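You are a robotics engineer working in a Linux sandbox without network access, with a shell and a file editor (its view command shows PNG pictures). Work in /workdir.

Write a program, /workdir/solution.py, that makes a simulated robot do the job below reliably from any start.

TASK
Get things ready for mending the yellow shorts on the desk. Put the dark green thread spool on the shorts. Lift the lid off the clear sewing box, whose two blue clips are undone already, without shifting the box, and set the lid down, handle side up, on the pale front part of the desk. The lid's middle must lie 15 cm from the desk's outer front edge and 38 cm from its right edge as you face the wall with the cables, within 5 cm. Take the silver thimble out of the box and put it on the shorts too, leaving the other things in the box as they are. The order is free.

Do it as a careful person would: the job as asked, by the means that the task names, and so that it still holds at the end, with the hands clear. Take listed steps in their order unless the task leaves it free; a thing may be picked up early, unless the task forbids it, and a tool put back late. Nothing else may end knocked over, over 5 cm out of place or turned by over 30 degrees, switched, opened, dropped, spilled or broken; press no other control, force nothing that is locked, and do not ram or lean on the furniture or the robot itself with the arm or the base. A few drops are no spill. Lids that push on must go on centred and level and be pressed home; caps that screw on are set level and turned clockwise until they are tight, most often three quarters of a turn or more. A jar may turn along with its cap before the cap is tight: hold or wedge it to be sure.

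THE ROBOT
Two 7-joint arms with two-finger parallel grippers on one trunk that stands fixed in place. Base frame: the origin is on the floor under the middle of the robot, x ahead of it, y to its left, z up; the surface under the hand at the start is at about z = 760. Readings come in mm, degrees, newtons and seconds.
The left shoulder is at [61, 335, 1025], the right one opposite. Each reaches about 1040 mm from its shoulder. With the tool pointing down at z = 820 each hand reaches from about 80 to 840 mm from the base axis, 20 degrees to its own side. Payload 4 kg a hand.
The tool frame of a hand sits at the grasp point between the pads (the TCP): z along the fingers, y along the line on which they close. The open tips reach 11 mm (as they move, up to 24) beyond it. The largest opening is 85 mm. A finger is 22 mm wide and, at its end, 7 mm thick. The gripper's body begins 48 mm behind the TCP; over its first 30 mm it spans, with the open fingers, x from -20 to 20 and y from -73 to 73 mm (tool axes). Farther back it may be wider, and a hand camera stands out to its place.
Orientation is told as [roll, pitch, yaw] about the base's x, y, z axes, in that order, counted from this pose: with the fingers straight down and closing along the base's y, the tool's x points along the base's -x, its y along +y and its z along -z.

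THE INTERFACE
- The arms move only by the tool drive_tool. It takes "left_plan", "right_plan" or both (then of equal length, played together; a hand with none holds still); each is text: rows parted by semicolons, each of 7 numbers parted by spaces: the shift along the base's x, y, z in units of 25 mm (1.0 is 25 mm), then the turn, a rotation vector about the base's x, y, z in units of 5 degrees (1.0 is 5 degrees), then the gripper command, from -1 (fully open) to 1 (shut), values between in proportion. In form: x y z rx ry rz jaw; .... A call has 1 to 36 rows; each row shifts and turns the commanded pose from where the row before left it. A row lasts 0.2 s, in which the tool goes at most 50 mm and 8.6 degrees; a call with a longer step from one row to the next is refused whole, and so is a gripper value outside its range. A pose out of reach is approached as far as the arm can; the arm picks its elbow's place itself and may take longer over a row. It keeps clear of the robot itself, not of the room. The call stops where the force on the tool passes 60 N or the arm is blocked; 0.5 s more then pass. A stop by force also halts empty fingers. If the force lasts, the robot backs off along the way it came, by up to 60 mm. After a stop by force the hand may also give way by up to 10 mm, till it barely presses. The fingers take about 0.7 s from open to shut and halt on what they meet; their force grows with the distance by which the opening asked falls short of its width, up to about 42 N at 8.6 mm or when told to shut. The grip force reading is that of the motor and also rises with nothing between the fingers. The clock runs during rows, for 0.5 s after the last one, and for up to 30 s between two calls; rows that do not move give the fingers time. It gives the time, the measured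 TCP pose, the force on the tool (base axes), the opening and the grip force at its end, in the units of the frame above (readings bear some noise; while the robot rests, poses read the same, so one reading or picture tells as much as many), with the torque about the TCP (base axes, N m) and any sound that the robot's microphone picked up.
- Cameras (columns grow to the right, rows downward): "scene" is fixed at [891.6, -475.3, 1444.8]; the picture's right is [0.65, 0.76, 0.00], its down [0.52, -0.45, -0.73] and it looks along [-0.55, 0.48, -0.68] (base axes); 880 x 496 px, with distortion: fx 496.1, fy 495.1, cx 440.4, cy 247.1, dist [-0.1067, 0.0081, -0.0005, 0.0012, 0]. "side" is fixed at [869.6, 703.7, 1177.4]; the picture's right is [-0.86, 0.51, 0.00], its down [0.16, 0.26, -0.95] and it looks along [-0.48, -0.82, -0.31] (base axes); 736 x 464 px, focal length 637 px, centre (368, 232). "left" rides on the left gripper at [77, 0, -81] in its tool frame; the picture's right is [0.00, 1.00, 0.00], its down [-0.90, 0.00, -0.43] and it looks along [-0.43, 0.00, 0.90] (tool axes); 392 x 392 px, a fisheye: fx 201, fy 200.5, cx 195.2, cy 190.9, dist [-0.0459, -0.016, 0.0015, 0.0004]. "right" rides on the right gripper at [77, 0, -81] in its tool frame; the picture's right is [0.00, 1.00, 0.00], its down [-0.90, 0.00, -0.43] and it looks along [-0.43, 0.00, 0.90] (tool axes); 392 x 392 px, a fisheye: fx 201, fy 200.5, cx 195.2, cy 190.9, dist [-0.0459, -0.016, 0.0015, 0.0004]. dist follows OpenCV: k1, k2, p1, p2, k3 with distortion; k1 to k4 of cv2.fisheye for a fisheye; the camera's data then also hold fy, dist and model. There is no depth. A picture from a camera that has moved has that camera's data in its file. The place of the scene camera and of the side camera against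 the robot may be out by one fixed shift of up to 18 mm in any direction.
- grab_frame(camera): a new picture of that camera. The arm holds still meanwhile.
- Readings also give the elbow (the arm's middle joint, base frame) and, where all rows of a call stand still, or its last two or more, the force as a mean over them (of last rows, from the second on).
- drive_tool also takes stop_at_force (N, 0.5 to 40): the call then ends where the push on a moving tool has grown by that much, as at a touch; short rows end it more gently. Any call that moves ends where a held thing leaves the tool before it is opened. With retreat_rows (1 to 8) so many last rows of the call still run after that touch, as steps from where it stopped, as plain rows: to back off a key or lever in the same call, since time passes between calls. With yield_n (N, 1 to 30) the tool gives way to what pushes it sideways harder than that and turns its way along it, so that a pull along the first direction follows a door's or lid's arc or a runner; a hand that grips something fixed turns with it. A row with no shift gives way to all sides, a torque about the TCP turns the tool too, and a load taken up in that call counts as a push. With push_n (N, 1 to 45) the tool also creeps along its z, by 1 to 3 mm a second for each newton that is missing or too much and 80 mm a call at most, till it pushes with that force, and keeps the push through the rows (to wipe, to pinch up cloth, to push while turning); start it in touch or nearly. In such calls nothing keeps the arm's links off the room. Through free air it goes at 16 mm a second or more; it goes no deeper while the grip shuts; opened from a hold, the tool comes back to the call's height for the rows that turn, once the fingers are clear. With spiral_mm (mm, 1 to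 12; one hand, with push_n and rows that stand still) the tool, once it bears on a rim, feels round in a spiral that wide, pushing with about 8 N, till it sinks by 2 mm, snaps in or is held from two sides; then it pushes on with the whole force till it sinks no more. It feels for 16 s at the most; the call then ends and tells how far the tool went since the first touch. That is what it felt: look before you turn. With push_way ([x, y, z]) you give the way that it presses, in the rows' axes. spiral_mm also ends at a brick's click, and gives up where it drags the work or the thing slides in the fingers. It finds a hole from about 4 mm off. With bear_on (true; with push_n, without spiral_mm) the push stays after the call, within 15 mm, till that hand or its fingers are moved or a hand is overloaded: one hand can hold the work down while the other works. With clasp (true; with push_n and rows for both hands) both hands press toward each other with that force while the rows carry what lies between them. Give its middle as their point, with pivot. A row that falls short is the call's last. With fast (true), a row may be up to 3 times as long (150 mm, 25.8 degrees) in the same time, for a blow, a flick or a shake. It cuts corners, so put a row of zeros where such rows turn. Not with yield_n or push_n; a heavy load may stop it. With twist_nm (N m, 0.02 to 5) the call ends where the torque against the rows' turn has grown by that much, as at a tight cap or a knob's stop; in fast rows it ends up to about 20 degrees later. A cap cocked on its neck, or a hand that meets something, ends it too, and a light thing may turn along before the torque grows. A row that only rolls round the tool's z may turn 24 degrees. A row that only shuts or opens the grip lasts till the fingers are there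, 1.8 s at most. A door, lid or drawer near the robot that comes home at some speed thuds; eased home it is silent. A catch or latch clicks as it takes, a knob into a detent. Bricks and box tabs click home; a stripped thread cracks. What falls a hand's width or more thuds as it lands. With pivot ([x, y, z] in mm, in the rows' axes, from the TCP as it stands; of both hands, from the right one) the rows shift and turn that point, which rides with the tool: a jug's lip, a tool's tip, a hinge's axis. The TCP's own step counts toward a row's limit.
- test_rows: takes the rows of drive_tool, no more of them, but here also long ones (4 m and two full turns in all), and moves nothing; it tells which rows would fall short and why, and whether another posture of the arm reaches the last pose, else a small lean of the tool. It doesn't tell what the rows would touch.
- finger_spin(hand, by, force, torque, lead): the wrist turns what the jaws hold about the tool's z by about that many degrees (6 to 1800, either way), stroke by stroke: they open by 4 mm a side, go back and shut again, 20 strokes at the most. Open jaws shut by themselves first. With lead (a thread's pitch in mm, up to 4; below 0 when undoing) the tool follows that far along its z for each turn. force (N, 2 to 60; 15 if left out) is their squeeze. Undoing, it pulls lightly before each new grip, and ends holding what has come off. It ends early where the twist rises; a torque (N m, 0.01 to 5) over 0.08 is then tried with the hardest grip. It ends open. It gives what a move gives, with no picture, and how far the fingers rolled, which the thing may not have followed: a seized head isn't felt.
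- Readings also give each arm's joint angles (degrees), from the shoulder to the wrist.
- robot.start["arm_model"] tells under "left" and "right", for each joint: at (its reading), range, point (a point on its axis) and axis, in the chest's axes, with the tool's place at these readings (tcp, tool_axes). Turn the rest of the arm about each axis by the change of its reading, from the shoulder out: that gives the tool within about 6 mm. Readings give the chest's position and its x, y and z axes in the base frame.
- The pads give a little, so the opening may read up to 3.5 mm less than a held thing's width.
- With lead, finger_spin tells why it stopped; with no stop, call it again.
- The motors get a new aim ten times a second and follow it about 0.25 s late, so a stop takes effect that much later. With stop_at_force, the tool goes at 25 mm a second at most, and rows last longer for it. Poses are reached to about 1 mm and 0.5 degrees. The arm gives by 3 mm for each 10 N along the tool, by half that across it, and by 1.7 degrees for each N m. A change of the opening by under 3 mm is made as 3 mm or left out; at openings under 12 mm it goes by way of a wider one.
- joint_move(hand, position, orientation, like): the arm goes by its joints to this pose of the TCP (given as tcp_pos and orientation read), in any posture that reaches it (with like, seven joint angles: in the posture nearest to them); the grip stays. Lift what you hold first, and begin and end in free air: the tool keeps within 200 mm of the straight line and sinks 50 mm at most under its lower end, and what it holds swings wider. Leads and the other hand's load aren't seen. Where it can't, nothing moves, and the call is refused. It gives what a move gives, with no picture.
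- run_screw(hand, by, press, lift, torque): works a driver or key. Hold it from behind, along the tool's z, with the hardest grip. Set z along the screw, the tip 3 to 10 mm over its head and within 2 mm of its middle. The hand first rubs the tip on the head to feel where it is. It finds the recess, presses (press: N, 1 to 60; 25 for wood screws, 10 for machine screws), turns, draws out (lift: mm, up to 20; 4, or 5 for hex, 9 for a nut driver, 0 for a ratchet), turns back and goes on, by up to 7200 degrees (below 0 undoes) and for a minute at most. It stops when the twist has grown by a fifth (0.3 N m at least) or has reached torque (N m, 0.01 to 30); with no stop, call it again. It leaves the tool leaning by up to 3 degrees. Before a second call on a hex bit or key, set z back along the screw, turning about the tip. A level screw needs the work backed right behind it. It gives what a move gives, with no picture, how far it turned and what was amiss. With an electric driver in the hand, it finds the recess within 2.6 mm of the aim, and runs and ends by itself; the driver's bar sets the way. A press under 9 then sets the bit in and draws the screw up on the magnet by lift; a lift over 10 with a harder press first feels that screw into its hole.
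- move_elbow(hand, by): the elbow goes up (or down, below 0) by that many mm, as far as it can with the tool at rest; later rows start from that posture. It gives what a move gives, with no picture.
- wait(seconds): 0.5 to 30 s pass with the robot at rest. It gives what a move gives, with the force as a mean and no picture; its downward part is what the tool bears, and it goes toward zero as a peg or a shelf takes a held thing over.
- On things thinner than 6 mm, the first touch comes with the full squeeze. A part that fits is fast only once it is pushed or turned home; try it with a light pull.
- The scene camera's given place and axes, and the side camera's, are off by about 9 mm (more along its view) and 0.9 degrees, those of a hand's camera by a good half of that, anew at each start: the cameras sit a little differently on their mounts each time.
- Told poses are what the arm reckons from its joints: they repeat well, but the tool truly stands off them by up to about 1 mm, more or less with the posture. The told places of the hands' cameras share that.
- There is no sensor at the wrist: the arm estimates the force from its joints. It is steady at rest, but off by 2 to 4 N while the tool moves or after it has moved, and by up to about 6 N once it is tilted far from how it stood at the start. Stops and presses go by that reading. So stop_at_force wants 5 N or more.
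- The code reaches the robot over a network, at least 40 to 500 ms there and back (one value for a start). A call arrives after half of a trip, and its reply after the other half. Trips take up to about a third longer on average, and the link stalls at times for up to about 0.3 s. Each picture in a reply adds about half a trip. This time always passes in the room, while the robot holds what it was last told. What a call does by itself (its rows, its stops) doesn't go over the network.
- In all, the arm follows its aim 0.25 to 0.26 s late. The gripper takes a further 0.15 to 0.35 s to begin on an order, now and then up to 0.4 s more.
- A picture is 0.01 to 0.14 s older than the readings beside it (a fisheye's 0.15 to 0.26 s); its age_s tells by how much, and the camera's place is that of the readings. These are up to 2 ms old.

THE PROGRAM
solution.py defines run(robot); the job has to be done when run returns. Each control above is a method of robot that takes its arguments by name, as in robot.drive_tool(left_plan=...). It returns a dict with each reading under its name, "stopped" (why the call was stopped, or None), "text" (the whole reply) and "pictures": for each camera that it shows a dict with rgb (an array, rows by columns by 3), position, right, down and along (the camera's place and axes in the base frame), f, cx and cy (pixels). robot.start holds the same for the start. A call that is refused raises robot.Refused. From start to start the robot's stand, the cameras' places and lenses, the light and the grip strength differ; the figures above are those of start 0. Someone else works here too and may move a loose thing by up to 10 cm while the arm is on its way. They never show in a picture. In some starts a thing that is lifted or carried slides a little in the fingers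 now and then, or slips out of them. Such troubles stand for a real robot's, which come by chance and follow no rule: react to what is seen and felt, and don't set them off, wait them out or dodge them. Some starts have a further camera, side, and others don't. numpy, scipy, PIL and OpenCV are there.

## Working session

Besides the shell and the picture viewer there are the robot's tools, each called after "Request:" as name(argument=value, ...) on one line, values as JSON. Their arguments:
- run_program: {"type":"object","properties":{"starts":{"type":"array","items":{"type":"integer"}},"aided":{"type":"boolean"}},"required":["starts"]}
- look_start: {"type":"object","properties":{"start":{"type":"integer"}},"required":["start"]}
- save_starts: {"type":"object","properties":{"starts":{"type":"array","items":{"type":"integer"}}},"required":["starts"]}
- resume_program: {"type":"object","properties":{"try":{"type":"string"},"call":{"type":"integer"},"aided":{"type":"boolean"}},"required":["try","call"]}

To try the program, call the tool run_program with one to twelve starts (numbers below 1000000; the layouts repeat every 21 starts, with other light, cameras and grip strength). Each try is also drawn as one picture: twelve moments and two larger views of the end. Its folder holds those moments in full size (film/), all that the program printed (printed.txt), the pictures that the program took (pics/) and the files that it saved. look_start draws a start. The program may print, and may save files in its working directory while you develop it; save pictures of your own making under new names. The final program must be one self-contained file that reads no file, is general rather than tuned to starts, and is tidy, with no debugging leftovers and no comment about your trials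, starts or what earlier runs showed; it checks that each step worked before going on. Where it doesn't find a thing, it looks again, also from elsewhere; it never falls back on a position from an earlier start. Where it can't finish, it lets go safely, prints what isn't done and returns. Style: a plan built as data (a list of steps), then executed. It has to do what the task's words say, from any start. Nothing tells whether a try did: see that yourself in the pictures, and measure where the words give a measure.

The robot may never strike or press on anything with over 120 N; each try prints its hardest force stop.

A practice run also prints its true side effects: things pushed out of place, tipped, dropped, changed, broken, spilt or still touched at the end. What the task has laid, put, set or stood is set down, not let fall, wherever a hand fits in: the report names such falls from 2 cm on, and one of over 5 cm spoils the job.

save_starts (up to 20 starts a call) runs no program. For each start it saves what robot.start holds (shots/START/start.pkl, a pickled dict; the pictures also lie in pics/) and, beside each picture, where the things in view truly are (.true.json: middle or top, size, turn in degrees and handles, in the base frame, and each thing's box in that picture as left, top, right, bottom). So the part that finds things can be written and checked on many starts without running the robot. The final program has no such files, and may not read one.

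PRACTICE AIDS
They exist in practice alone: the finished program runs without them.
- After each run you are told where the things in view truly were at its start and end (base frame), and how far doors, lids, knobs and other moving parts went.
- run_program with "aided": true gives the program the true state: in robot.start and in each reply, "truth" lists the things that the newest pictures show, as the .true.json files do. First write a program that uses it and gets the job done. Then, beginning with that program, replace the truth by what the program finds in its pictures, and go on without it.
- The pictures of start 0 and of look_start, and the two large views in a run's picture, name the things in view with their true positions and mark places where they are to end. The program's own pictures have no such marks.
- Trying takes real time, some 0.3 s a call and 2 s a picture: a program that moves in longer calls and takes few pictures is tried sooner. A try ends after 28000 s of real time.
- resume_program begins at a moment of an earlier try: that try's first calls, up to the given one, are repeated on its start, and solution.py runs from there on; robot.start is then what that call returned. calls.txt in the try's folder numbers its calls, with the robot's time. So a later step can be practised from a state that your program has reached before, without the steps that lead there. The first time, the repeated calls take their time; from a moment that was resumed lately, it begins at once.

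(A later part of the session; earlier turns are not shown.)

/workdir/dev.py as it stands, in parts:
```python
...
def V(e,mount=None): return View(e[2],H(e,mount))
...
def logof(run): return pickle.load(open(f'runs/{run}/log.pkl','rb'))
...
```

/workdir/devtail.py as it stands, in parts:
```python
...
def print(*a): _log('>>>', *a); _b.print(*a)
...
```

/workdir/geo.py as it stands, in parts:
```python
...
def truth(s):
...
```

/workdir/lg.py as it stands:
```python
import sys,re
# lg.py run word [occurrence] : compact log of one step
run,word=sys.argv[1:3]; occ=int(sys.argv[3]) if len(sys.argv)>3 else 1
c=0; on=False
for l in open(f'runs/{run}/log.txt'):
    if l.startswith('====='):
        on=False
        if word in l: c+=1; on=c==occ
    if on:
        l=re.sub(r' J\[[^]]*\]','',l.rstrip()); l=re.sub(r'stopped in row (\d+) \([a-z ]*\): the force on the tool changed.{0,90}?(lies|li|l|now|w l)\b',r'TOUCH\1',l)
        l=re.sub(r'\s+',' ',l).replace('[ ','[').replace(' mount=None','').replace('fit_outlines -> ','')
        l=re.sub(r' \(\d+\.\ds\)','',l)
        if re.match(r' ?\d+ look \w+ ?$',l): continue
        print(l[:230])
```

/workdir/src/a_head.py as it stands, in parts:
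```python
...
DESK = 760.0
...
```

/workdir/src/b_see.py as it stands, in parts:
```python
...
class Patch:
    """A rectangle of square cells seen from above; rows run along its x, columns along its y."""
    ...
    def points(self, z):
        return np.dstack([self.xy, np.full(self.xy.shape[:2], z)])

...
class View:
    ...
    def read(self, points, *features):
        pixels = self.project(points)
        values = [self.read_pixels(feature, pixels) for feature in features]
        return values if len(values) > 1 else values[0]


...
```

Request:
run_program(starts=[1001,20002,300003,4004,50005,600006,7007,80008], aided=true)

```text
start 1001: the program ran to its end; ended at 295 s after 131 calls; force stops 0; side effects: none; picture: runs/012_start1001/film.png
truly, at the start (base frame, mm): thread spool middle [903.0, -118.0, 772.0], turned -16.0 degrees; pair of shorts middle [767.0, 54.0, 766.0], its own corners [[689.0, 187.0, 761.0], [675.0, 191.0, 761.0], [705.0, -171.0, 762.0], [655.0, -48.0, 762.0]], 56% lying open; sewing box lid middle [520.0, 150.0, 847.0], turned 0.0 degrees; desk top top [798.0, 74.0, 760.0], turned -90.0 degrees; thimble middle [568.0, 80.0, 775.0], turned 0.0 degrees; sewing box rear latch middle [520.0, 7.0, 823.0], turned to 100.0 degrees (shut 0.0, open 100.0); sewing box handle middle [520.0, 178.0, 853.0], turned to -0.0 degrees (shut 0.0, open 180.0); sewing thread middle [685.0, -168.0, 760.0]; sewing box front latch middle [520.0, 293.0, 823.0], turned to 100.0 degrees (shut 0.0, open 100.0); wrist strap middle [676.0, -330.0, 762.0]; sewing box middle [520.0, 150.0, 802.0], turned 0.0 degrees; thread spool middle [466.0, 216.0, 773.0], turned 0.0 degrees; thread spool middle [494.0, 216.0, 773.0], turned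 0.0 degrees; needle case lid middle [495.0, 95.0, 778.0], turned 0.0 degrees; thread spool middle [522.0, 216.0, 773.0], turned 0.0 degrees; thread spool middle [550.0, 216.0, 773.0], turned 0.0 degrees
truly, at the end (base frame, mm): thread spool middle [738.0, 20.0, 775.0], turned 7.0 degrees; pair of shorts middle [767.0, 54.0, 765.0], its own corners [[689.0, 187.0, 761.0], [675.0, 191.0, 761.0], [705.0, -171.0, 762.0], [655.0, -48.0, 762.0]], 56% lying open; sewing box lid middle [494.0, -168.0, 770.0], turned 0.0 degrees; desk top top [798.0, 74.0, 760.0], turned -90.0 degrees; thimble middle [771.0, 96.0, 777.0], turned 23.0 degrees; sewing box front latch middle [520.0, 293.0, 823.0], turned to 100.0 degrees (shut 0.0, open 100.0); thread spool middle [466.0, 216.0, 773.0], turned 0.0 degrees; thread spool middle [494.0, 216.0, 773.0], turned 0.0 degrees; thread spool middle [522.0, 216.0, 773.0], turned 0.0 degrees; thread spool middle [550.0, 216.0, 773.0], turned 0.0 degrees; thread spool middle [578.0, 216.0, 773.0], turned 0.0 degrees; wrist strap middle [676.0, -330.0, 762.0]; sewing box middle [520.0, 150.0, 802.0], turned 0.0 degrees
truly, parts that move: sewing box rear latch turns from 0 (shut) to 100 (open) degrees: 100 at the start, 100 to 100 on the way, 100 at the end; sewing box handle turns from 0 (shut) to 180 (open) degrees: -0 at the start, -0 to 18.5 on the way, -0 at the end; sewing box front latch turns from 0 (shut) to 100 (open) degrees: 100 at the start, 100 to 100 on the way, 100 at the end
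Done: the hands are clear.
Done: the hands' cameras are calibrated.
Done: the desk's edges are measured.
Done: the green spool lies on the shorts.
Done: the lid lies at its place on the desk.
Done: the thimble is on the shorts.

start 20002: the program ran to its end; ended at 276 s after 133 calls; force stops 0; side effects: none; picture: runs/012_start20002/film.png
truly, at the start (base frame, mm): thread spool middle [853.0, -18.0, 772.0], turned -16.0 degrees; pair of shorts middle [717.0, 154.0, 766.0], its own corners [[639.0, 287.0, 761.0], [625.0, 291.0, 761.0], [655.0, -71.0, 762.0], [605.0, 52.0, 762.0]], 56% lying open; sewing box lid middle [470.0, 250.0, 847.0], turned 0.0 degrees; desk top top [748.0, 174.0, 760.0], turned -90.0 degrees; thimble middle [518.0, 180.0, 775.0], turned 0.0 degrees; sewing box handle middle [470.0, 278.0, 853.0], turned to -0.0 degrees (shut 0.0, open 180.0); sewing box front latch middle [470.0, 393.0, 823.0], turned to 100.0 degrees (shut 0.0, open 100.0); sewing box middle [470.0, 250.0, 802.0], turned 0.0 degrees; sewing box rear latch middle [470.0, 107.0, 823.0], turned to 100.0 degrees (shut 0.0, open 100.0); thread spool middle [472.0, 316.0, 773.0], turned 0.0 degrees; thread spool middle [444.0, 316.0, 773.0], turned 0.0 degrees; thread spool middle [500.0, 316.0, 773.0], turned 0.0 degrees; needle case lid middle [445.0, 195.0, 778.0], turned 0.0 degrees; thread spool middle [416.0, 316.0, 773.0], turned 0.0 degrees; thread spool middle [528.0, 316.0, 773.0], turned 0.0 degrees; marking chalk middle [509.0, 244.0, 767.0], turned 20.0 degrees
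truly, at the end (base frame, mm): thread spool middle [693.0, 130.0, 775.0], turned -19.0 degrees; pair of shorts middle [718.0, 156.0, 765.0], its own corners [[640.0, 289.0, 761.0], [627.0, 295.0, 761.0], [655.0, -67.0, 762.0], [605.0, 55.0, 762.0]], 56% lying open; sewing box lid middle [450.0, -71.0, 770.0], turned -1.0 degrees; desk top top [748.0, 174.0, 760.0], turned -90.0 degrees; thimble middle [721.0, 206.0, 778.0], turned 28.0 degrees; sewing box front latch middle [470.0, 393.0, 823.0], turned to 100.0 degrees (shut 0.0, open 100.0); thread spool middle [444.0, 316.0, 773.0], turned 0.0 degrees; thread spool middle [416.0, 316.0, 773.0], turned 0.0 degrees; thread spool middle [472.0, 316.0, 773.0], turned 0.0 degrees; thread spool middle [500.0, 316.0, 773.0], turned 0.0 degrees; thread spool middle [528.0, 316.0, 773.0], turned 0.0 degrees; sewing box middle [470.0, 250.0, 802.0], turned 0.0 degrees; marking chalk middle [509.0, 244.0, 767.0], turned 20.0 degrees; needle case lid middle [445.0, 195.0, 778.0], turned 0.0 degrees; needle case middle [445.0, 195.0, 770.0], turned 0.0 degrees; wrist strap middle [626.0, -230.0, 762.0]
truly, parts that move: sewing box handle turns from 0 (shut) to 180 (open) degrees: -0 at the start, -0 to 0.2 on the way, -0 at the end; sewing box front latch turns from 0 (shut) to 100 (open) degrees: 100 at the start, 100 to 100 on the way, 100 at the end; sewing box rear latch turns from 0 (shut) to 100 (open) degrees: 100 at the start, 100 to 100 on the way, 100 at the end; adapter switch slides from 0 (shut) to 2 (open) mm: -0 at the start, -0 to -0 on the way, -0 at the end
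Done: the hands are clear.
Done: the hands' cameras are calibrated.
Done: the desk's edges are measured.
Done: the green spool lies on the shorts.
Done: the lid lies at its place on the desk.
Done: the thimble is on the shorts.

start 300003: the program ran to its end; ended at 304 s after 133 calls; force stops 0; side effects: none; picture: runs/012_start300003/film.png
truly, at the start (base frame, mm): thread spool middle [803.0, -118.0, 772.0], turned -16.0 degrees; pair of shorts middle [667.0, 54.0, 766.0], its own corners [[589.0, 187.0, 761.0], [575.0, 191.0, 761.0], [605.0, -171.0, 762.0], [555.0, -48.0, 762.0]], 56% lying open; sewing box lid middle [420.0, 150.0, 847.0], turned 0.0 degrees; desk top top [698.0, 74.0, 760.0], turned -90.0 degrees; thimble middle [468.0, 80.0, 775.0], turned 0.0 degrees; sewing box handle middle [420.0, 178.0, 853.0], turned to -0.0 degrees (shut 0.0, open 180.0); sewing box rear latch middle [420.0, 7.0, 823.0], turned to 100.0 degrees (shut 0.0, open 100.0); sewing box front latch middle [420.0, 293.0, 823.0], turned to 100.0 degrees (shut 0.0, open 100.0); sewing thread middle [585.0, -168.0, 760.0]; sewing box middle [420.0, 150.0, 802.0], turned 0.0 degrees; thread spool middle [422.0, 216.0, 773.0], turned 0.0 degrees; thread spool middle [394.0, 216.0, 773.0], turned 0.0 degrees; thread spool middle [450.0, 216.0, 773.0], turned 0.0 degrees; thread spool middle [366.0, 216.0, 773.0], turned 0.0 degrees; thread spool middle [478.0, 216.0, 773.0], turned 0.0 degrees; needle case lid middle [395.0, 95.0, 778.0], turned 0.0 degrees
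truly, at the end (base frame, mm): thread spool middle [644.0, 16.0, 775.0], turned -10.0 degrees; pair of shorts middle [668.0, 54.0, 765.0], its own corners [[589.0, 187.0, 761.0], [575.0, 191.0, 761.0], [605.0, -171.0, 762.0], [555.0, -48.0, 762.0]], 56% lying open; sewing box lid middle [398.0, -169.0, 770.0], turned -2.0 degrees; desk top top [698.0, 74.0, 760.0], turned -90.0 degrees; thimble middle [670.0, 97.0, 777.0], turned 6.0 degrees; sewing box front latch middle [420.0, 293.0, 823.0], turned to 100.0 degrees (shut 0.0, open 100.0); wrist strap middle [576.0, -330.0, 762.0]; power bank middle [661.0, -415.0, 772.0], turned -101.0 degrees; charging cable plug middle [625.0, -348.0, 763.0], turned -54.0 degrees; thread spool middle [421.0, 216.0, 774.0], turned 0.0 degrees; thread spool middle [449.0, 216.0, 774.0], turned 0.0 degrees; thread spool middle [393.0, 216.0, 774.0], turned 0.0 degrees; thread spool middle [477.0, 216.0, 774.0], turned 0.0 degrees; thread spool middle [365.0, 216.0, 774.0], turned 0.0 degrees; handwritten list middle [695.0, 577.0, 760.0], its own corners [[567.0, 591.0, 760.0], [638.0, 462.0, 760.0], [822.0, 562.0, 760.0], [751.0, 692.0, 760.0]], 100% lying open; sewing box middle [419.0, 150.0, 802.0], turned 0.0 degrees
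truly, parts that move: sewing box handle turns from 0 (shut) to 180 (open) degrees: -0 at the start, -0 to 0.6 on the way, -0 at the end; sewing box rear latch turns from 0 (shut) to 100 (open) degrees: 100 at the start, 100 to 100 on the way, 100 at the end; sewing box front latch turns from 0 (shut) to 100 (open) degrees: 100 at the start, 100 to 100 on the way, 100 at the end
Done: the hands are clear.
Done: the hands' cameras are calibrated.
Done: the desk's edges are measured.
Done: the green spool lies on the shorts.
Done: the lid lies at its place on the desk.
Done: the thimble is on the shorts.

start 4004: the program ran to its end; ended at 338 s after 159 calls; force stops 0; side effects: none; picture: runs/012_start4004/film.png
truly, at the start (base frame, mm): thread spool middle [903.0, -118.0, 772.0], turned -16.0 degrees; pair of shorts middle [767.0, 54.0, 766.0], its own corners [[689.0, 187.0, 761.0], [675.0, 191.0, 761.0], [705.0, -171.0, 762.0], [655.0, -48.0, 762.0]], 56% lying open; sewing box lid middle [520.0, 150.0, 847.0], turned 0.0 degrees; desk top top [798.0, 74.0, 760.0], turned -90.0 degrees; thimble middle [568.0, 80.0, 775.0], turned 0.0 degrees; sewing box handle middle [520.0, 178.0, 853.0], turned to -0.0 degrees (shut 0.0, open 180.0); sewing box rear latch middle [520.0, 7.0, 823.0], turned to 100.0 degrees (shut 0.0, open 100.0); sewing box front latch middle [520.0, 293.0, 823.0], turned to 100.0 degrees (shut 0.0, open 100.0); sewing box middle [520.0, 150.0, 802.0], turned 0.0 degrees; needle case lid middle [495.0, 95.0, 778.0], turned 0.0 degrees; thread spool middle [466.0, 216.0, 773.0], turned 0.0 degrees; wrist strap middle [676.0, -330.0, 762.0]; thread spool middle [494.0, 216.0, 773.0], turned 0.0 degrees; needle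 case middle [495.0, 95.0, 770.0], turned 0.0 degrees; thread spool middle [522.0, 216.0, 773.0], turned 0.0 degrees; sewing thread middle [685.0, -168.0, 760.0]
truly, at the end (base frame, mm): thread spool middle [745.0, 27.0, 775.0], turned 7.0 degrees; pair of shorts middle [768.0, 56.0, 765.0], its own corners [[689.0, 189.0, 761.0], [676.0, 194.0, 761.0], [705.0, -168.0, 762.0], [655.0, -45.0, 762.0]], 56% lying open; sewing box lid middle [497.0, -172.0, 770.0], turned -1.0 degrees; desk top top [798.0, 74.0, 760.0], turned -90.0 degrees; thimble middle [768.0, 107.0, 777.0], turned 38.0 degrees; sewing box front latch middle [520.0, 293.0, 823.0], turned to 100.0 degrees (shut 0.0, open 100.0); thread spool middle [466.0, 216.0, 773.0], turned 0.0 degrees; thread spool middle [494.0, 216.0, 773.0], turned 0.0 degrees; thread spool middle [522.0, 216.0, 773.0], turned 0.0 degrees; thread spool middle [550.0, 216.0, 773.0], turned 0.0 degrees; thread spool middle [578.0, 216.0, 773.0], turned 0.0 degrees; wrist strap middle [676.0, -330.0, 762.0]; sewing box middle [520.0, 150.0, 802.0], turned 0.0 degrees
truly, parts that move: sewing box handle turns from 0 (shut) to 180 (open) degrees: -0 at the start, -0 to 0.3 on the way, -0 at the end; sewing box rear latch turns from 0 (shut) to 100 (open) degrees: 100 at the start, 100 to 100 on the way, 100 at the end; sewing box front latch turns from 0 (shut) to 100 (open) degrees: 100 at the start, 100 to 100 on the way, 100 at the end
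Done: the hands are clear.
Done: the hands' cameras are calibrated.
Done: the desk's edges are measured.
Done: the green spool lies on the shorts.
Done: the lid lies at its place on the desk.
Done: the thimble is on the shorts.

start 50005: the program ran to its end; ended at 276 s after 131 calls; force stops 0; side effects: none; picture: runs/012_start50005/film.png
truly, at the start (base frame, mm): thread spool middle [853.0, -118.0, 772.0], turned -16.0 degrees; pair of shorts middle [717.0, 54.0, 766.0], its own corners [[639.0, 187.0, 761.0], [625.0, 191.0, 761.0], [655.0, -171.0, 762.0], [605.0, -48.0, 762.0]], 56% lying open; sewing box lid middle [470.0, 150.0, 847.0], turned 0.0 degrees; desk top top [748.0, 74.0, 760.0], turned -90.0 degrees; thimble middle [518.0, 80.0, 775.0], turned 0.0 degrees; sewing box handle middle [470.0, 178.0, 853.0], turned to -0.0 degrees (shut 0.0, open 180.0); sewing box front latch middle [470.0, 293.0, 823.0], turned to 100.0 degrees (shut 0.0, open 100.0); sewing box middle [470.0, 150.0, 802.0], turned 0.0 degrees; thread spool middle [500.0, 216.0, 773.0], turned 0.0 degrees; thread spool middle [472.0, 216.0, 773.0], turned 0.0 degrees; thread spool middle [528.0, 216.0, 773.0], turned 0.0 degrees; thread spool middle [444.0, 216.0, 773.0], turned 0.0 degrees; thread spool middle [416.0, 216.0, 773.0], turned 0.0 degrees; sewing box rear latch middle [470.0, 7.0, 823.0], turned to 100.0 degrees (shut 0.0, open 100.0); marking chalk middle [509.0, 144.0, 767.0], turned 20.0 degrees; sewing thread middle [635.0, -168.0, 760.0]
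truly, at the end (base frame, mm): thread spool middle [688.0, 9.0, 775.0], turned -1.0 degrees; pair of shorts middle [718.0, 54.0, 765.0], its own corners [[639.0, 187.0, 761.0], [625.0, 191.0, 761.0], [655.0, -171.0, 762.0], [605.0, -48.0, 762.0]], 56% lying open; sewing box lid middle [449.0, -169.0, 770.0], turned -1.0 degrees; desk top top [748.0, 74.0, 760.0], turned -90.0 degrees; thimble middle [722.0, 86.0, 777.0], turned 27.0 degrees; sewing box front latch middle [470.0, 293.0, 823.0], turned to 100.0 degrees (shut 0.0, open 100.0); wrist strap middle [626.0, -330.0, 762.0]; thread spool middle [444.0, 216.0, 773.0], turned 0.0 degrees; thread spool middle [416.0, 216.0, 773.0], turned 0.0 degrees; thread spool middle [472.0, 216.0, 773.0], turned 0.0 degrees; thread spool middle [500.0, 216.0, 773.0], turned 0.0 degrees; thread spool middle [528.0, 216.0, 773.0], turned 0.0 degrees; charging cable plug middle [675.0, -348.0, 763.0], turned -54.0 degrees; power bank middle [711.0, -415.0, 772.0], turned -101.0 degrees; sewing box middle [470.0, 150.0, 802.0], turned 0.0 degrees; sewing box handle middle [450.0, -140.0, 776.0], turned to -0.0 degrees (shut 0.0, open 180.0)
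truly, parts that move: sewing box handle turns from 0 (shut) to 180 (open) degrees: -0 at the start, -0 to 5.4 on the way, -0 at the end; sewing box front latch turns from 0 (shut) to 100 (open) degrees: 100 at the start, 100 to 100 on the way, 100 at the end; sewing box rear latch turns from 0 (shut) to 100 (open) degrees: 100 at the start, 100 to 100 on the way, 100 at the end
Done: the hands are clear.
Done: the hands' cameras are calibrated.
Done: the desk's edges are measured.
Done: the green spool lies on the shorts.
Done: the lid lies at its place on the desk.
Done: the thimble is on the shorts.

start 600006: the program ran to its end; ended at 308 s after 132 calls; force stops 0; side effects: none; picture: runs/012_start600006/film.png
truly, at the start (base frame, mm): thread spool middle [853.0, -18.0, 772.0], turned -16.0 degrees; pair of shorts middle [717.0, 154.0, 766.0], its own corners [[639.0, 287.0, 761.0], [625.0, 291.0, 761.0], [655.0, -71.0, 762.0], [605.0, 52.0, 762.0]], 56% lying open; sewing box lid middle [470.0, 250.0, 847.0], turned 0.0 degrees; desk top top [748.0, 174.0, 760.0], turned -90.0 degrees; thimble middle [518.0, 180.0, 775.0], turned 0.0 degrees; sewing box handle middle [470.0, 278.0, 853.0], turned to -0.0 degrees (shut 0.0, open 180.0); sewing thread middle [635.0, -68.0, 760.0]; sewing box front latch middle [470.0, 393.0, 823.0], turned to 100.0 degrees (shut 0.0, open 100.0); sewing box rear latch middle [470.0, 107.0, 823.0], turned to 100.0 degrees (shut 0.0, open 100.0); wrist strap middle [626.0, -230.0, 762.0]; sewing box middle [470.0, 250.0, 802.0], turned 0.0 degrees; thread spool middle [472.0, 316.0, 773.0], turned 0.0 degrees; thread spool middle [444.0, 316.0, 773.0], turned 0.0 degrees; thread spool middle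 [500.0, 316.0, 773.0], turned 0.0 degrees; thread spool middle [416.0, 316.0, 773.0], turned 0.0 degrees; thread spool middle [528.0, 316.0, 773.0], turned 0.0 degrees
truly, at the end (base frame, mm): thread spool middle [692.0, 109.0, 775.0], turned -20.0 degrees; pair of shorts middle [718.0, 154.0, 765.0], its own corners [[639.0, 287.0, 761.0], [626.0, 291.0, 761.0], [655.0, -71.0, 762.0], [605.0, 52.0, 762.0]], 56% lying open; sewing box lid middle [445.0, -73.0, 770.0], turned -1.0 degrees; desk top top [748.0, 174.0, 760.0], turned -90.0 degrees; thimble middle [722.0, 190.0, 777.0], turned 20.0 degrees; sewing box front latch middle [470.0, 393.0, 823.0], turned to 100.0 degrees (shut 0.0, open 100.0); thread spool middle [416.0, 316.0, 773.0], turned 0.0 degrees; thread spool middle [444.0, 316.0, 773.0], turned 0.0 degrees; thread spool middle [472.0, 315.0, 774.0], turned 0.0 degrees; thread spool middle [500.0, 315.0, 774.0], turned 0.0 degrees; thread spool middle [528.0, 315.0, 774.0], turned 0.0 degrees; sewing box middle [470.0, 249.0, 802.0], turned 0.0 degrees; marking chalk middle [509.0, 244.0, 767.0], turned 20.0 degrees; needle case lid middle [445.0, 195.0, 778.0], turned 0.0 degrees; needle case middle [445.0, 195.0, 770.0], turned 0.0 degrees; wrist strap middle [626.0, -230.0, 762.0]
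truly, parts that move: sewing box handle turns from 0 (shut) to 180 (open) degrees: -0 at the start, -0 to 0.1 on the way, -0 at the end; sewing box front latch turns from 0 (shut) to 100 (open) degrees: 100 at the start, 100 to 100 on the way, 100 at the end; sewing box rear latch turns from 0 (shut) to 100 (open) degrees: 100 at the start, 100 to 100 on the way, 100 at the end; adapter switch slides from 0 (shut) to 2 (open) mm: -0 at the start, -0 to -0 on the way, -0 at the end
Done: the hands are clear.
Done: the hands' cameras are calibrated.
Done: the desk's edges are measured.
Done: the green spool lies on the shorts.
Done: the lid lies at its place on the desk.
Done: the thimble is on the shorts.

start 7007: the program ran to its end; ended at 262 s after 130 calls; force stops 0; side effects: none; picture: runs/012_start7007/film.png
truly, at the start (base frame, mm): thread spool middle [903.0, -118.0, 772.0], turned -16.0 degrees; pair of shorts middle [767.0, 54.0, 766.0], its own corners [[689.0, 187.0, 761.0], [675.0, 191.0, 761.0], [705.0, -171.0, 762.0], [655.0, -48.0, 762.0]], 56% lying open; sewing box lid middle [520.0, 150.0, 847.0], turned 0.0 degrees; desk top top [798.0, 74.0, 760.0], turned -90.0 degrees; thimble middle [568.0, 80.0, 775.0], turned 0.0 degrees; sewing box handle middle [520.0, 178.0, 853.0], turned to -0.0 degrees (shut 0.0, open 180.0); sewing box front latch middle [520.0, 293.0, 823.0], turned to 100.0 degrees (shut 0.0, open 100.0); thread spool middle [494.0, 216.0, 773.0], turned 0.0 degrees; thread spool middle [466.0, 216.0, 773.0], turned 0.0 degrees; thread spool middle [522.0, 216.0, 773.0], turned 0.0 degrees; sewing box middle [520.0, 150.0, 802.0], turned 0.0 degrees; thread spool middle [550.0, 216.0, 773.0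], turned 0.0 degrees; thread spool middle [578.0, 216.0, 773.0], turned 0.0 degrees; marking chalk middle [559.0, 144.0, 767.0], turned 20.0 degrees; needle case lid middle [495.0, 95.0, 778.0], turned 0.0 degrees; needle case middle [495.0, 95.0, 770.0], turned 0.0 degrees
truly, at the end (base frame, mm): thread spool middle [745.0, 16.0, 775.0], turned -3.0 degrees; pair of shorts middle [768.0, 54.0, 765.0], its own corners [[689.0, 187.0, 761.0], [675.0, 191.0, 761.0], [705.0, -171.0, 762.0], [655.0, -48.0, 762.0]], 56% lying open; sewing box lid middle [497.0, -165.0, 770.0], turned -1.0 degrees; desk top top [798.0, 74.0, 760.0], turned -90.0 degrees; thimble middle [768.0, 96.0, 777.0], turned 16.0 degrees; sewing box front latch middle [520.0, 293.0, 823.0], turned to 100.0 degrees (shut 0.0, open 100.0); thread spool middle [466.0, 216.0, 773.0], turned 0.0 degrees; thread spool middle [494.0, 216.0, 773.0], turned 0.0 degrees; thread spool middle [522.0, 216.0, 773.0], turned 0.0 degrees; thread spool middle [550.0, 216.0, 773.0], turned 0.0 degrees; thread spool middle [578.0, 216.0, 773.0], turned 0.0 degrees; wrist strap middle [676.0, -330.0, 762.0]; sewing box middle [520.0, 150.0, 802.0], turned 0.0 degrees
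truly, parts that move: sewing box handle turns from 0 (shut) to 180 (open) degrees: -0 at the start, -0 to 0.3 on the way, -0 at the end; sewing box front latch turns from 0 (shut) to 100 (open) degrees: 100 at the start, 100 to 100 on the way, 100 at the end; sewing box rear latch turns from 0 (shut) to 100 (open) degrees: 100 at the start, 100 to 100 on the way, 100 at the end
Done: the hands are clear.
Done: the hands' cameras are calibrated.
Done: the desk's edges are measured.
Done: the green spool lies on the shorts.
Done: the lid lies at its place on the desk.
Done: the thimble is on the shorts.

start 80008: the program ran to its end; ended at 279 s after 136 calls; force stops 0; side effects: none; picture: runs/012_start80008/film.png
truly, at the start (base frame, mm): thread spool middle [753.0, -68.0, 772.0], turned -16.0 degrees; pair of shorts middle [617.0, 104.0, 766.0], its own corners [[539.0, 237.0, 761.0], [525.0, 241.0, 761.0], [555.0, -121.0, 762.0], [505.0, 2.0, 762.0]], 56% lying open; sewing box lid middle [370.0, 200.0, 847.0], turned 0.0 degrees; desk top top [648.0, 124.0, 760.0], turned -90.0 degrees; thimble middle [418.0, 130.0, 775.0], turned 0.0 degrees; sewing box handle middle [370.0, 228.0, 853.0], turned to -0.0 degrees (shut 0.0, open 180.0); sewing box front latch middle [370.0, 343.0, 823.0], turned to 100.0 degrees (shut 0.0, open 100.0); thread spool middle [428.0, 266.0, 773.0], turned 0.0 degrees; sewing box middle [370.0, 200.0, 802.0], turned 0.0 degrees; thread spool middle [400.0, 266.0, 773.0], turned 0.0 degrees; marking chalk middle [409.0, 194.0, 767.0], turned 20.0 degrees; thread spool middle [372.0, 266.0, 773.0], turned 0.0 degrees; sewing box rear latch middle [370.0, 57.0, 823.0], turned to 100.0 degrees (shut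 0.0, open 100.0); thread spool middle [344.0, 266.0, 773.0], turned 0.0 degrees; needle case lid middle [345.0, 145.0, 778.0], turned 0.0 degrees; needle case middle [345.0, 145.0, 770.0], turned 0.0 degrees
truly, at the end (base frame, mm): thread spool middle [593.0, 71.0, 775.0], turned -4.0 degrees; pair of shorts middle [618.0, 104.0, 765.0], its own corners [[539.0, 237.0, 761.0], [525.0, 241.0, 761.0], [555.0, -121.0, 762.0], [505.0, 2.0, 762.0]], 56% lying open; sewing box lid middle [338.0, -124.0, 770.0], turned 0.0 degrees; desk top top [648.0, 124.0, 760.0], turned -90.0 degrees; thimble middle [617.0, 149.0, 777.0], turned 41.0 degrees; sewing box front latch middle [370.0, 343.0, 823.0], turned to 100.0 degrees (shut 0.0, open 100.0); thread spool middle [428.0, 266.0, 773.0], turned 0.0 degrees; thread spool middle [400.0, 266.0, 773.0], turned 0.0 degrees; power bank middle [611.0, -365.0, 772.0], turned -101.0 degrees; thread spool middle [372.0, 266.0, 773.0], turned 0.0 degrees; thread spool middle [344.0, 266.0, 773.0], turned 0.0 degrees; wrist strap middle [526.0, -280.0, 762.0]; thread spool middle [316.0, 266.0, 773.0], turned 0.0 degrees; charging cable plug middle [575.0, -298.0, 763.0], turned -54.0 degrees; sewing box middle [370.0, 200.0, 802.0], turned 0.0 degrees; handwritten list middle [645.0, 627.0, 760.0], its own corners [[517.0, 641.0, 760.0], [588.0, 512.0, 760.0], [772.0, 612.0, 760.0], [701.0, 742.0, 760.0]], 100% lying open
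truly, parts that move: sewing box handle turns from 0 (shut) to 180 (open) degrees: -0 at the start, -0 to 0.6 on the way, -0 at the end; sewing box front latch turns from 0 (shut) to 100 (open) degrees: 100 at the start, 100 to 100 on the way, 100 at the end; sewing box rear latch turns from 0 (shut) to 100 (open) degrees: 100 at the start, 100 to 100 on the way, 100 at the end
Done: the hands are clear.
Done: the hands' cameras are calibrated.
Done: the desk's edges are measured.
Done: the green spool lies on the shorts.
Done: the lid lies at its place on the desk.
Done: the thimble is on the shorts.
```

```bash
cd /workdir; python3 lg.py 012_start4004 'green' | cut -c1-170; python3 lg.py 012_start1001 'the lid' | sed -n 11,26p | cut -c1-190
```

```text
===== the green spool lies on the shorts
 find_shorts -> Shorts([773.9 95.3 763. ])
 26 drive r t69 [704.2 53.5 1003.2] [-149 25 0] w85.3 g0 F[2.5 1.6 -0.1]
 find_shorts -> Shorts([775.2 73.4 763. ])
 find_spool -> Spool(centre=([904.5, -124.2, 772.5]), heading=(-12.509716214328336))
 28 drive r t72 [816.2 -145.9 957.5] [-166 30 0] w85.3 g0 F[1. 1.3 -1.7]
 find_spool -> Spool(centre=([903.4, -116.5, 772.5]), heading=(-16.108535037279538))
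 choose -> Choice(right [891.2 -113. 783.1] [163.9 50. 0. ] 85.0)
 30 drive r t75 [890.4 -112.3 904.8] [164 50 0] w85.3 g0 F[2.1 -0.4 -2.7]
 find_spool -> Spool(centre=([903.9, -117.6, 772.5]), heading=(-16.98557752970936))
 choose -> Choice(right [891.7 -113.9 783.1] [163. 50. 0.] 85.0)
 32 drive r t78 [892. -114.6 827.7] [163 50 0] w85.3 g0 F[1.2 2.5 -3.5]
 find_spool -> Spool(centre=([903.8, -118.6, 772.5]), heading=(-15.890997053747611))
 choose -> Choice(right [891.6 -115.2 783.1] [164.1 50. 0. ] 85.0)
 34 drive r t79 [891. -115. 813.5] [164 50 0] w85.3 g0 F[1.4 1.4 -5. ]
 35 drive! r t82 [892.2 -115.4 783.5] [164 50 0] w85.3 g0 F[0.9 1.1 -2.2]
 free_spot -> ([759.8, 27.2, 765.5])
 36 drive r t83 [892.2 -115.5 783.6] [164 50 0] w58.0 g31 F[0.8 1.2 -2.3]
 choose -> Choice(right [752.3 26.1 792.5] [187.4 30. 0. ] 85.0)
 37 drive r t86 [892.4 -114.8 828.6] [164 50 0] w58.0 g30 F[0.7 -0.6 -4.4] spool [903, -118, 817] y-16 t90
 38 drive r t89 [752.3 25.6 828. ] [-173 30 0] w58.0 g31 F[-0.2 0.5 -3.1] spool [759, 27, 814] y-173 t90
 39 drive r t90 [752.6 26.4 817.7] [-172 30 0] w58.0 g31 F[0.4 0.6 -2.5] spool [759, 27, 803] y-172 t90
 40 drive! r t93 [752.1 26.1 792.2] [-172 30 0] w58.0 g31 F[-0.6 0.4 1.8] spool [759, 27, 778] y-172 t90
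 41 drive r t94 [752.1 26.1 792.2] [-172 30 0] w70.8 g0 F[-0.6 0.6 1.9] spool [744, 25, 775] y7 t90
 42 drive r t96 [752.5 25.8 827.3] [-172 30 0] w70.8 g0 F[1.7 1.9 -3.6]
 43 drive r t98 [752.1 26.1 904.6] [-172 30 0] w70.8 g0 F[0.3 1.2 -2. ]
 44 drive r t100 [704.3 32.6 1004.8] [-151 25 0] w84.8 g0 F[0.5 2.8 -2.2]
 find_shorts -> Shorts([774.2 68.4 763. ])
 46 drive r t102 [701.7 -0.7 957. ] [-152 20 0] w84.8 g0 F[0.7 3.2 -0.3]
 find_spool -> Spool(centre=([744.1, 26. , 772.5]), heading=(10.16264583137145))
 57 joint r t132 [429.2 -469.8 1079.6] [160 0 0] w85.2 g0 F[1.5 1.2 0.5]
 58 drive l t135 [519.5 189.7 922.1] [180 0 0] w22.4 g0 F[-1. 0.4 -0.7]
 Fit([[519.3, 149.0, 853.0, -0.0, 0.0, 0.0]] matched=[[65]])
 60 drive l t137 [519.4 191.2 887.8] [-180 0 0] w22.4 g0 F[-0.2 0.6 -0.1]
 61 drive! l t141 [519.2 190.2 872.8] [180 0 0] w22.4 g0 F[-0.9 0.5 1.5] TOUCH13 l
 62 drive! l t143 [519.1 190.2 872.8] [180 0 0] w22.4 g1 F[-1.9 0. 2.2] TOUCH6 li
 63 drive l t144 [519.3 190.3 874.1] [180 0 0] w22.4 g0 F[-0.9 -0.7 0.2]
 64 drive l t145 [519.3 190.4 874.1] [180 0 0] w8.0 g42 F[-0.7 -0.3 0.2] lid [520, 147, 847] y0 t0; handle [520, 176, 853] now0.1
 65 drive l t148 [519.3 190.1 903.7] [180 0 0] w8.0 g42 F[0.1 0.3 -1.7] lid [520, 147, 877] y0 t0; handle [520, 175, 883] now0.0
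 handle_sag -> (4.337931225607619)
 67 drive l t149 [519.2 190.2 908.6] [180 0 0] w8.0 g42 F[-0.1 0.7 -2.2] lid [520, 147, 882] y-1 t0; handle [520, 175, 888] now0.0
 68 drive l t154 [494.8 -124.4 908.9] [180 0 0] w8.0 g43 F[-0.9 1.1 -1.9] lid [495, -164, 868] y-1 t3; handle [495, -138, 884] now18.5
 69 drive l t157 [494.1 -123.7 817.9] [180 0 0] w8.0 g42 F[0.8 0.4 -1.3] lid [494, -164, 777] y-1 t3; handle [495, -138, 794] now18.5
 70 drive! l t160 [494.2 -125.1 797.1] [-180 0 0] w8.0 g42 F[-1.3 0. -0.2] lid [494, -168, 770] y0 t0; handle [495, -140, 778] now3.6
 71 drive l t161 [494.1 -125. 797. ] [-180 0 0] w21.6 g0 F[-1.8 -0.2 -0.7] handle [494, -139, 776] now-0.0
 72 drive l t163 [494.3 -124.7 832. ] [-180 0 0] w21.6 g0 F[-0.7 0. -1.5]
```

```bash
cd /workdir && for r in 4004 80008; do grep -nE '=====|find_thimble|REFUSED' runs/012_start$r/log.txt | cut -c1-150; done; python3 lg.py 012_start4004 'thimble' | sed -n 8,70p | cut -c1-170
```

```text
2:===== the hands are clear
5:===== the hands' cameras are calibrated
31:===== the desk's edges are measured
38:===== the green spool lies on the shorts
74:===== the lid lies at its place on the desk
118:===== the thimble is on the shorts
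148:      find_thimble -> (0.9022320750322026, ([567.9,  82.5]))  (0.0s)
194:      find_thimble -> (0.8337052006007459, ([768.4, 107.3]))  (0.0s)
195:===== the green spool lies on the shorts
202:===== the lid lies at its place on the desk
214:===== the thimble is on the shorts
224:      find_thimble -> (0.8235964956899957, ([768.5, 107.5]))  (0.0s)
225:===== the hands are clear
2:===== the hands are clear
5:===== the hands' cameras are calibrated
31:===== the desk's edges are measured
38:===== the green spool lies on the shorts
79:===== the lid lies at its place on the desk
121:===== the thimble is on the shorts
132:      find_thimble -> (0.8394865310614221, ([419.3, 130.6]))  (0.0s)
160:      find_thimble -> (0.8182889197161576, ([617.1, 148.2]))  (0.0s)
161:===== the green spool lies on the shorts
168:===== the lid lies at its place on the desk
180:===== the thimble is on the shorts
190:      find_thimble -> (0.8092161167807138, ([617.7, 148.3]))  (0.0s)
191:===== the hands are clear
 88 drive l t190 [588.2 18.7 1060.9] [149 15 0] w85.3 g0 F[1.2 0.3 0.6]
 find_shorts -> None
 90 drive l t192 [440. 184.7 1061.5] [158 0 0] w85.3 g0 F[1.8 -1.2 1.7]
 find_shorts -> None
 92 joint l t195 [429.9 470.6 1080.1] [-160 0 0] w85.3 g0 F[1.4 -1.1 1.4]
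 93 drive r t198 [439.3 -183.2 1060.7] [-158 0 0] w84.8 g0 F[-0.9 1. -0.4]
 find_shorts -> None
 95 drive r t201 [739.1 -211.8 1057.9] [-170 20 0] w84.8 g0 F[0.7 0.5 0.1]
 find_shorts -> Shorts([773.5 50.2 763. ])
 97 drive r t205 [508.9 142.4 915.9] [142 0 -5] w84.8 g0 F[-0.8 -0.7 -1.1]
 99 drive r t209 [507.3 136.8 916.3] [-134 5 0] w84.8 g0 F[3.6 2. 0.2]
101 drive r t213 [511.1 137.6 916.4] [-48 0 5] w84.8 g0 F[0.4 0.4 0.1]
 Fit([[519.1, 149.9, 843.0, -0.2, 0.0, 0.0]] matched=[[77, 78, 78]])
 find_thimble -> (0.9022320750322026, ([567.9, 82.5]))
 choose -> Choice(left [558. 88.8 794.8] [159.5 30. 6. ] 31.0)
 free_spot -> ([776.5, 105.4, 765.5])
103 drive r t219 [430.3 -470.2 1080.3] [160 0 0] w84.8 g0 F[0.2 1.7 -1.4]
104 joint r t220 [430.3 -470. 1080.2] [160 0 0] w84.8 g0 F[0.3 1.9 -1.4]
105 drive l t223 [557.8 87.9 905.2] [160 30 6] w30.9 g0 F[2.3 0.8 0.1]
106 drive l t226 [557.7 89.2 835. ] [159 30 6] w30.9 g0 F[2.1 0.8 -0.4]
108 drive! l t229 [558. 89.1 794.2] [160 30 6] w30.9 g0 F[1.4 -0.1 1.1]
109 drive l t231 [558.2 89.1 794.6] [160 30 6] w17.2 g27 F[1.5 0. 1.6] thimble [569, 83, 775] y2 t2
 choose -> Choice(left [766.5 111.6 796.1] [162.2 30. 5.8] 31.0)
110 drive l t234 [557.7 89.2 896.9] [160 30 6] w17.2 g27 F[0.6 1.9 0.4] thimble [569, 83, 877] y2 t2
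111 drive l t237 [766. 112.1 897. ] [162 30 6] w17.2 g27 F[1.5 2.4 -0.7] thimble [777, 106, 878] y4 t3
112 drive l t240 [766.2 111. 821.1] [162 30 6] w17.2 g27 F[0.3 1.1 1.3] thimble [778, 105, 802] y4 t2
113 drive! l t243 [766.4 112. 796.6] [162 30 6] w17.2 g27 F[1.8 1.9 0.6] spool [744, 25, 775] y8 t90; shorts [768, 54, 765]; thimble [778, 106, 777] y4 t2
114 drive l t244 [766.5 111.9 796.6] [162 30 6] w30.0 g0 F[0.2 1.2 0.9] spool [745, 27, 775] y7 t90; shorts [768, 56, 765]; thimble [771, 110, 778] y37 t15
115 drive l t246 [767.3 111.9 831.5] [162 30 6] w30.0 g0 F[1.5 0.5 0.9] thimble [768, 107, 777] y38 t15
116 drive l t248 [766.6 112.2 905.1] [162 30 6] w30.0 g0 F[1.5 1.2 -0.2]
117 drive l t250 [717.8 72.3 1010.5] [158 20 0] w85.3 g0 F[1.5 1.2 0.2]
 find_shorts -> None
119 drive l t254 [688.6 30.5 1001.7] [98 5 -20] w85.3 g0 F[0.3 0.9 -0.2]
 find_shorts -> None
121 drive l t260 [724.2 121.6 1001.7] [-142 5 20] w85.3 g0 F[1.1 0.5 2.1]
 find_shorts -> None
123 drive l t264 [590. 18.6 1061.1] [149 15 0] w85.3 g0 F[0.8 -0.2 1.1]
 find_shorts -> None
125 drive l t267 [439.4 184.4 1060.8] [158 0 0] w85.3 g0 F[0.3 0.1 1. ]
 find_shorts -> None
127 joint l t269 [430. 470.5 1081.1] [-160 0 0] w85.3 g0 F[0.6 -0.8 0.7]
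128 drive r t272 [439.9 -184. 1060.1] [-158 0 0] w84.8 g0 F[-0.3 1.7 -1.2]
 find_shorts -> None
130 drive r t276 [738.5 -211.4 1056.9] [-170 20 0] w84.8 g0 F[0.9 0.6 -3.8]
 find_shorts -> Shorts([773.9 52.7 763. ])
132 drive r t280 [713.8 75.8 905.9] [127 0 -25] w84.8 g0 F[1.1 1.1 -0.8]
134 drive r t285 [710.2 76.4 903.6] [-148 25 0] w84.8 g0 F[-0.3 1.8 -1.6]
136 drive r t290 [712.5 79.8 905.6] [-63 0 25] w84.8 g0 F[0.2 0.6 -0.8]
 find_thimble -> (0.8337052006007459, ([768.4, 107.3]))
```

```bash
cd /workdir && cat > t_col.py <<'EOF'
from dev import *
import warnings; warnings.simplefilter('ignore')
rows=[]
for run in sorted(r.split('/')[1] for r in glob.glob('runs/*/log.txt')):
    if run<'009': continue
    s=int(run.split('start')[1]); box=np.array(truth(s%21)['sewing box']['centre'],float); sh=np.array([box[0]-370,box[1]-150,0])
    L=logof(run)
    for cam in ('left','right'):
        acc={k:[] for k in ('pale','wood','yellow')}
        for e in [e for e in L if e[1]==cam][:9]:
            v=V(e)
            for k,(c,h) in dict(pale=((250,-60),(25,50)),wood=((490,170),(15,80)),yellow=((610,90),(25,60))).items():
                g,b,gr=v.read(Patch(np.array(c)+sh[:2],h,4).points(DESK),'green','blue','grey')
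                if np.isfinite(g).mean()>.7: acc[k].append([np.nanmedian(g),np.nanmedian(b),np.nanmedian(gr)/100])
        if all(acc.values()):
            r=np.concatenate([np.median(acc[k],0) for k in acc]); rows.append((run,cam,r))
rows.sort(key=lambda r:r[2][6])
for run,cam,r in rows[:8]+rows[-6:]: print(run.ljust(18),cam[0],' '.join('%5.2f'%x for x in r))
A=np.array([r[2] for r in rows]); print(len(A)); 
np.set_printoptions(precision=2)
print('raw  mean',A.mean(0),'\n     sd',A.std(0))
B=A[:,[3,4,6,7]]-A[:,[0,1,0,1]]; print('minus pale',B.mean(0),B.std(0),B.min(0),B.max(0))
B=A[:,[6,7]]-A[:,[3,4]]; print('minus wood',B.mean(0),B.std(0),B.min(0),B.max(0))
EOF
python3 t_col.py
```

```text
012_start4004      l -0.18 -0.15  1.05 -0.57 -1.05  0.35 -0.27 -0.92  0.67
010_start21        r -0.06 -0.09  0.83 -0.43 -0.89  0.42 -0.17 -0.86  0.70
010_start21        l -0.05 -0.09  0.91 -0.39 -0.88  0.36 -0.16 -0.86  0.62
010_start10        l -0.07 -0.11  1.01 -0.45 -0.93  0.25 -0.15 -0.87  0.53
012_start20002     r -0.04 -0.08  1.16 -0.42 -1.05  0.40 -0.14 -0.83  0.78
012_start20002     l -0.05 -0.10  1.11 -0.41 -0.99  0.36 -0.14 -0.86  0.68
011_start23        r -0.04 -0.10  1.13 -0.41 -0.98  0.37 -0.14 -0.84  0.76
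012_start300003    r -0.04 -0.05  1.41 -0.38 -0.79  0.52 -0.13 -0.77  0.94
009_start3         r  0.01 -0.10  1.06 -0.30 -0.78  0.35 -0.07 -0.83  0.66
012_start1001      r  0.03  0.01  1.07 -0.30 -0.75  0.41 -0.05 -0.72  0.65
012_start1001      l  0.04  0.01  1.06 -0.32 -0.82  0.37 -0.05 -0.72  0.70
012_start50005     l  0.06 -0.00  1.20 -0.31 -0.94  0.35 -0.05 -0.76  0.71
010_start14        r  0.04 -0.02  0.96 -0.33 -0.96  0.31 -0.05 -0.76  0.63
010_start14        l  0.09  0.01  0.97 -0.28 -0.92  0.31  0.00 -0.74  0.56
51
raw  mean [-0.01 -0.06  1.06 -0.35 -0.85  0.38 -0.1  -0.8   0.67] 
     sd [0.04 0.04 0.13 0.09 0.22 0.13 0.04 0.04 0.09]
minus pale [-0.34 -0.79 -0.09 -0.75] [0.08 0.21 0.01 0.01] [-0.4  -1.   -0.11 -0.78] [ 0.04  0.12 -0.08 -0.72]
minus wood [0.25 0.04] [0.07 0.21] [-0.12 -0.85] [0.31 0.24]
```

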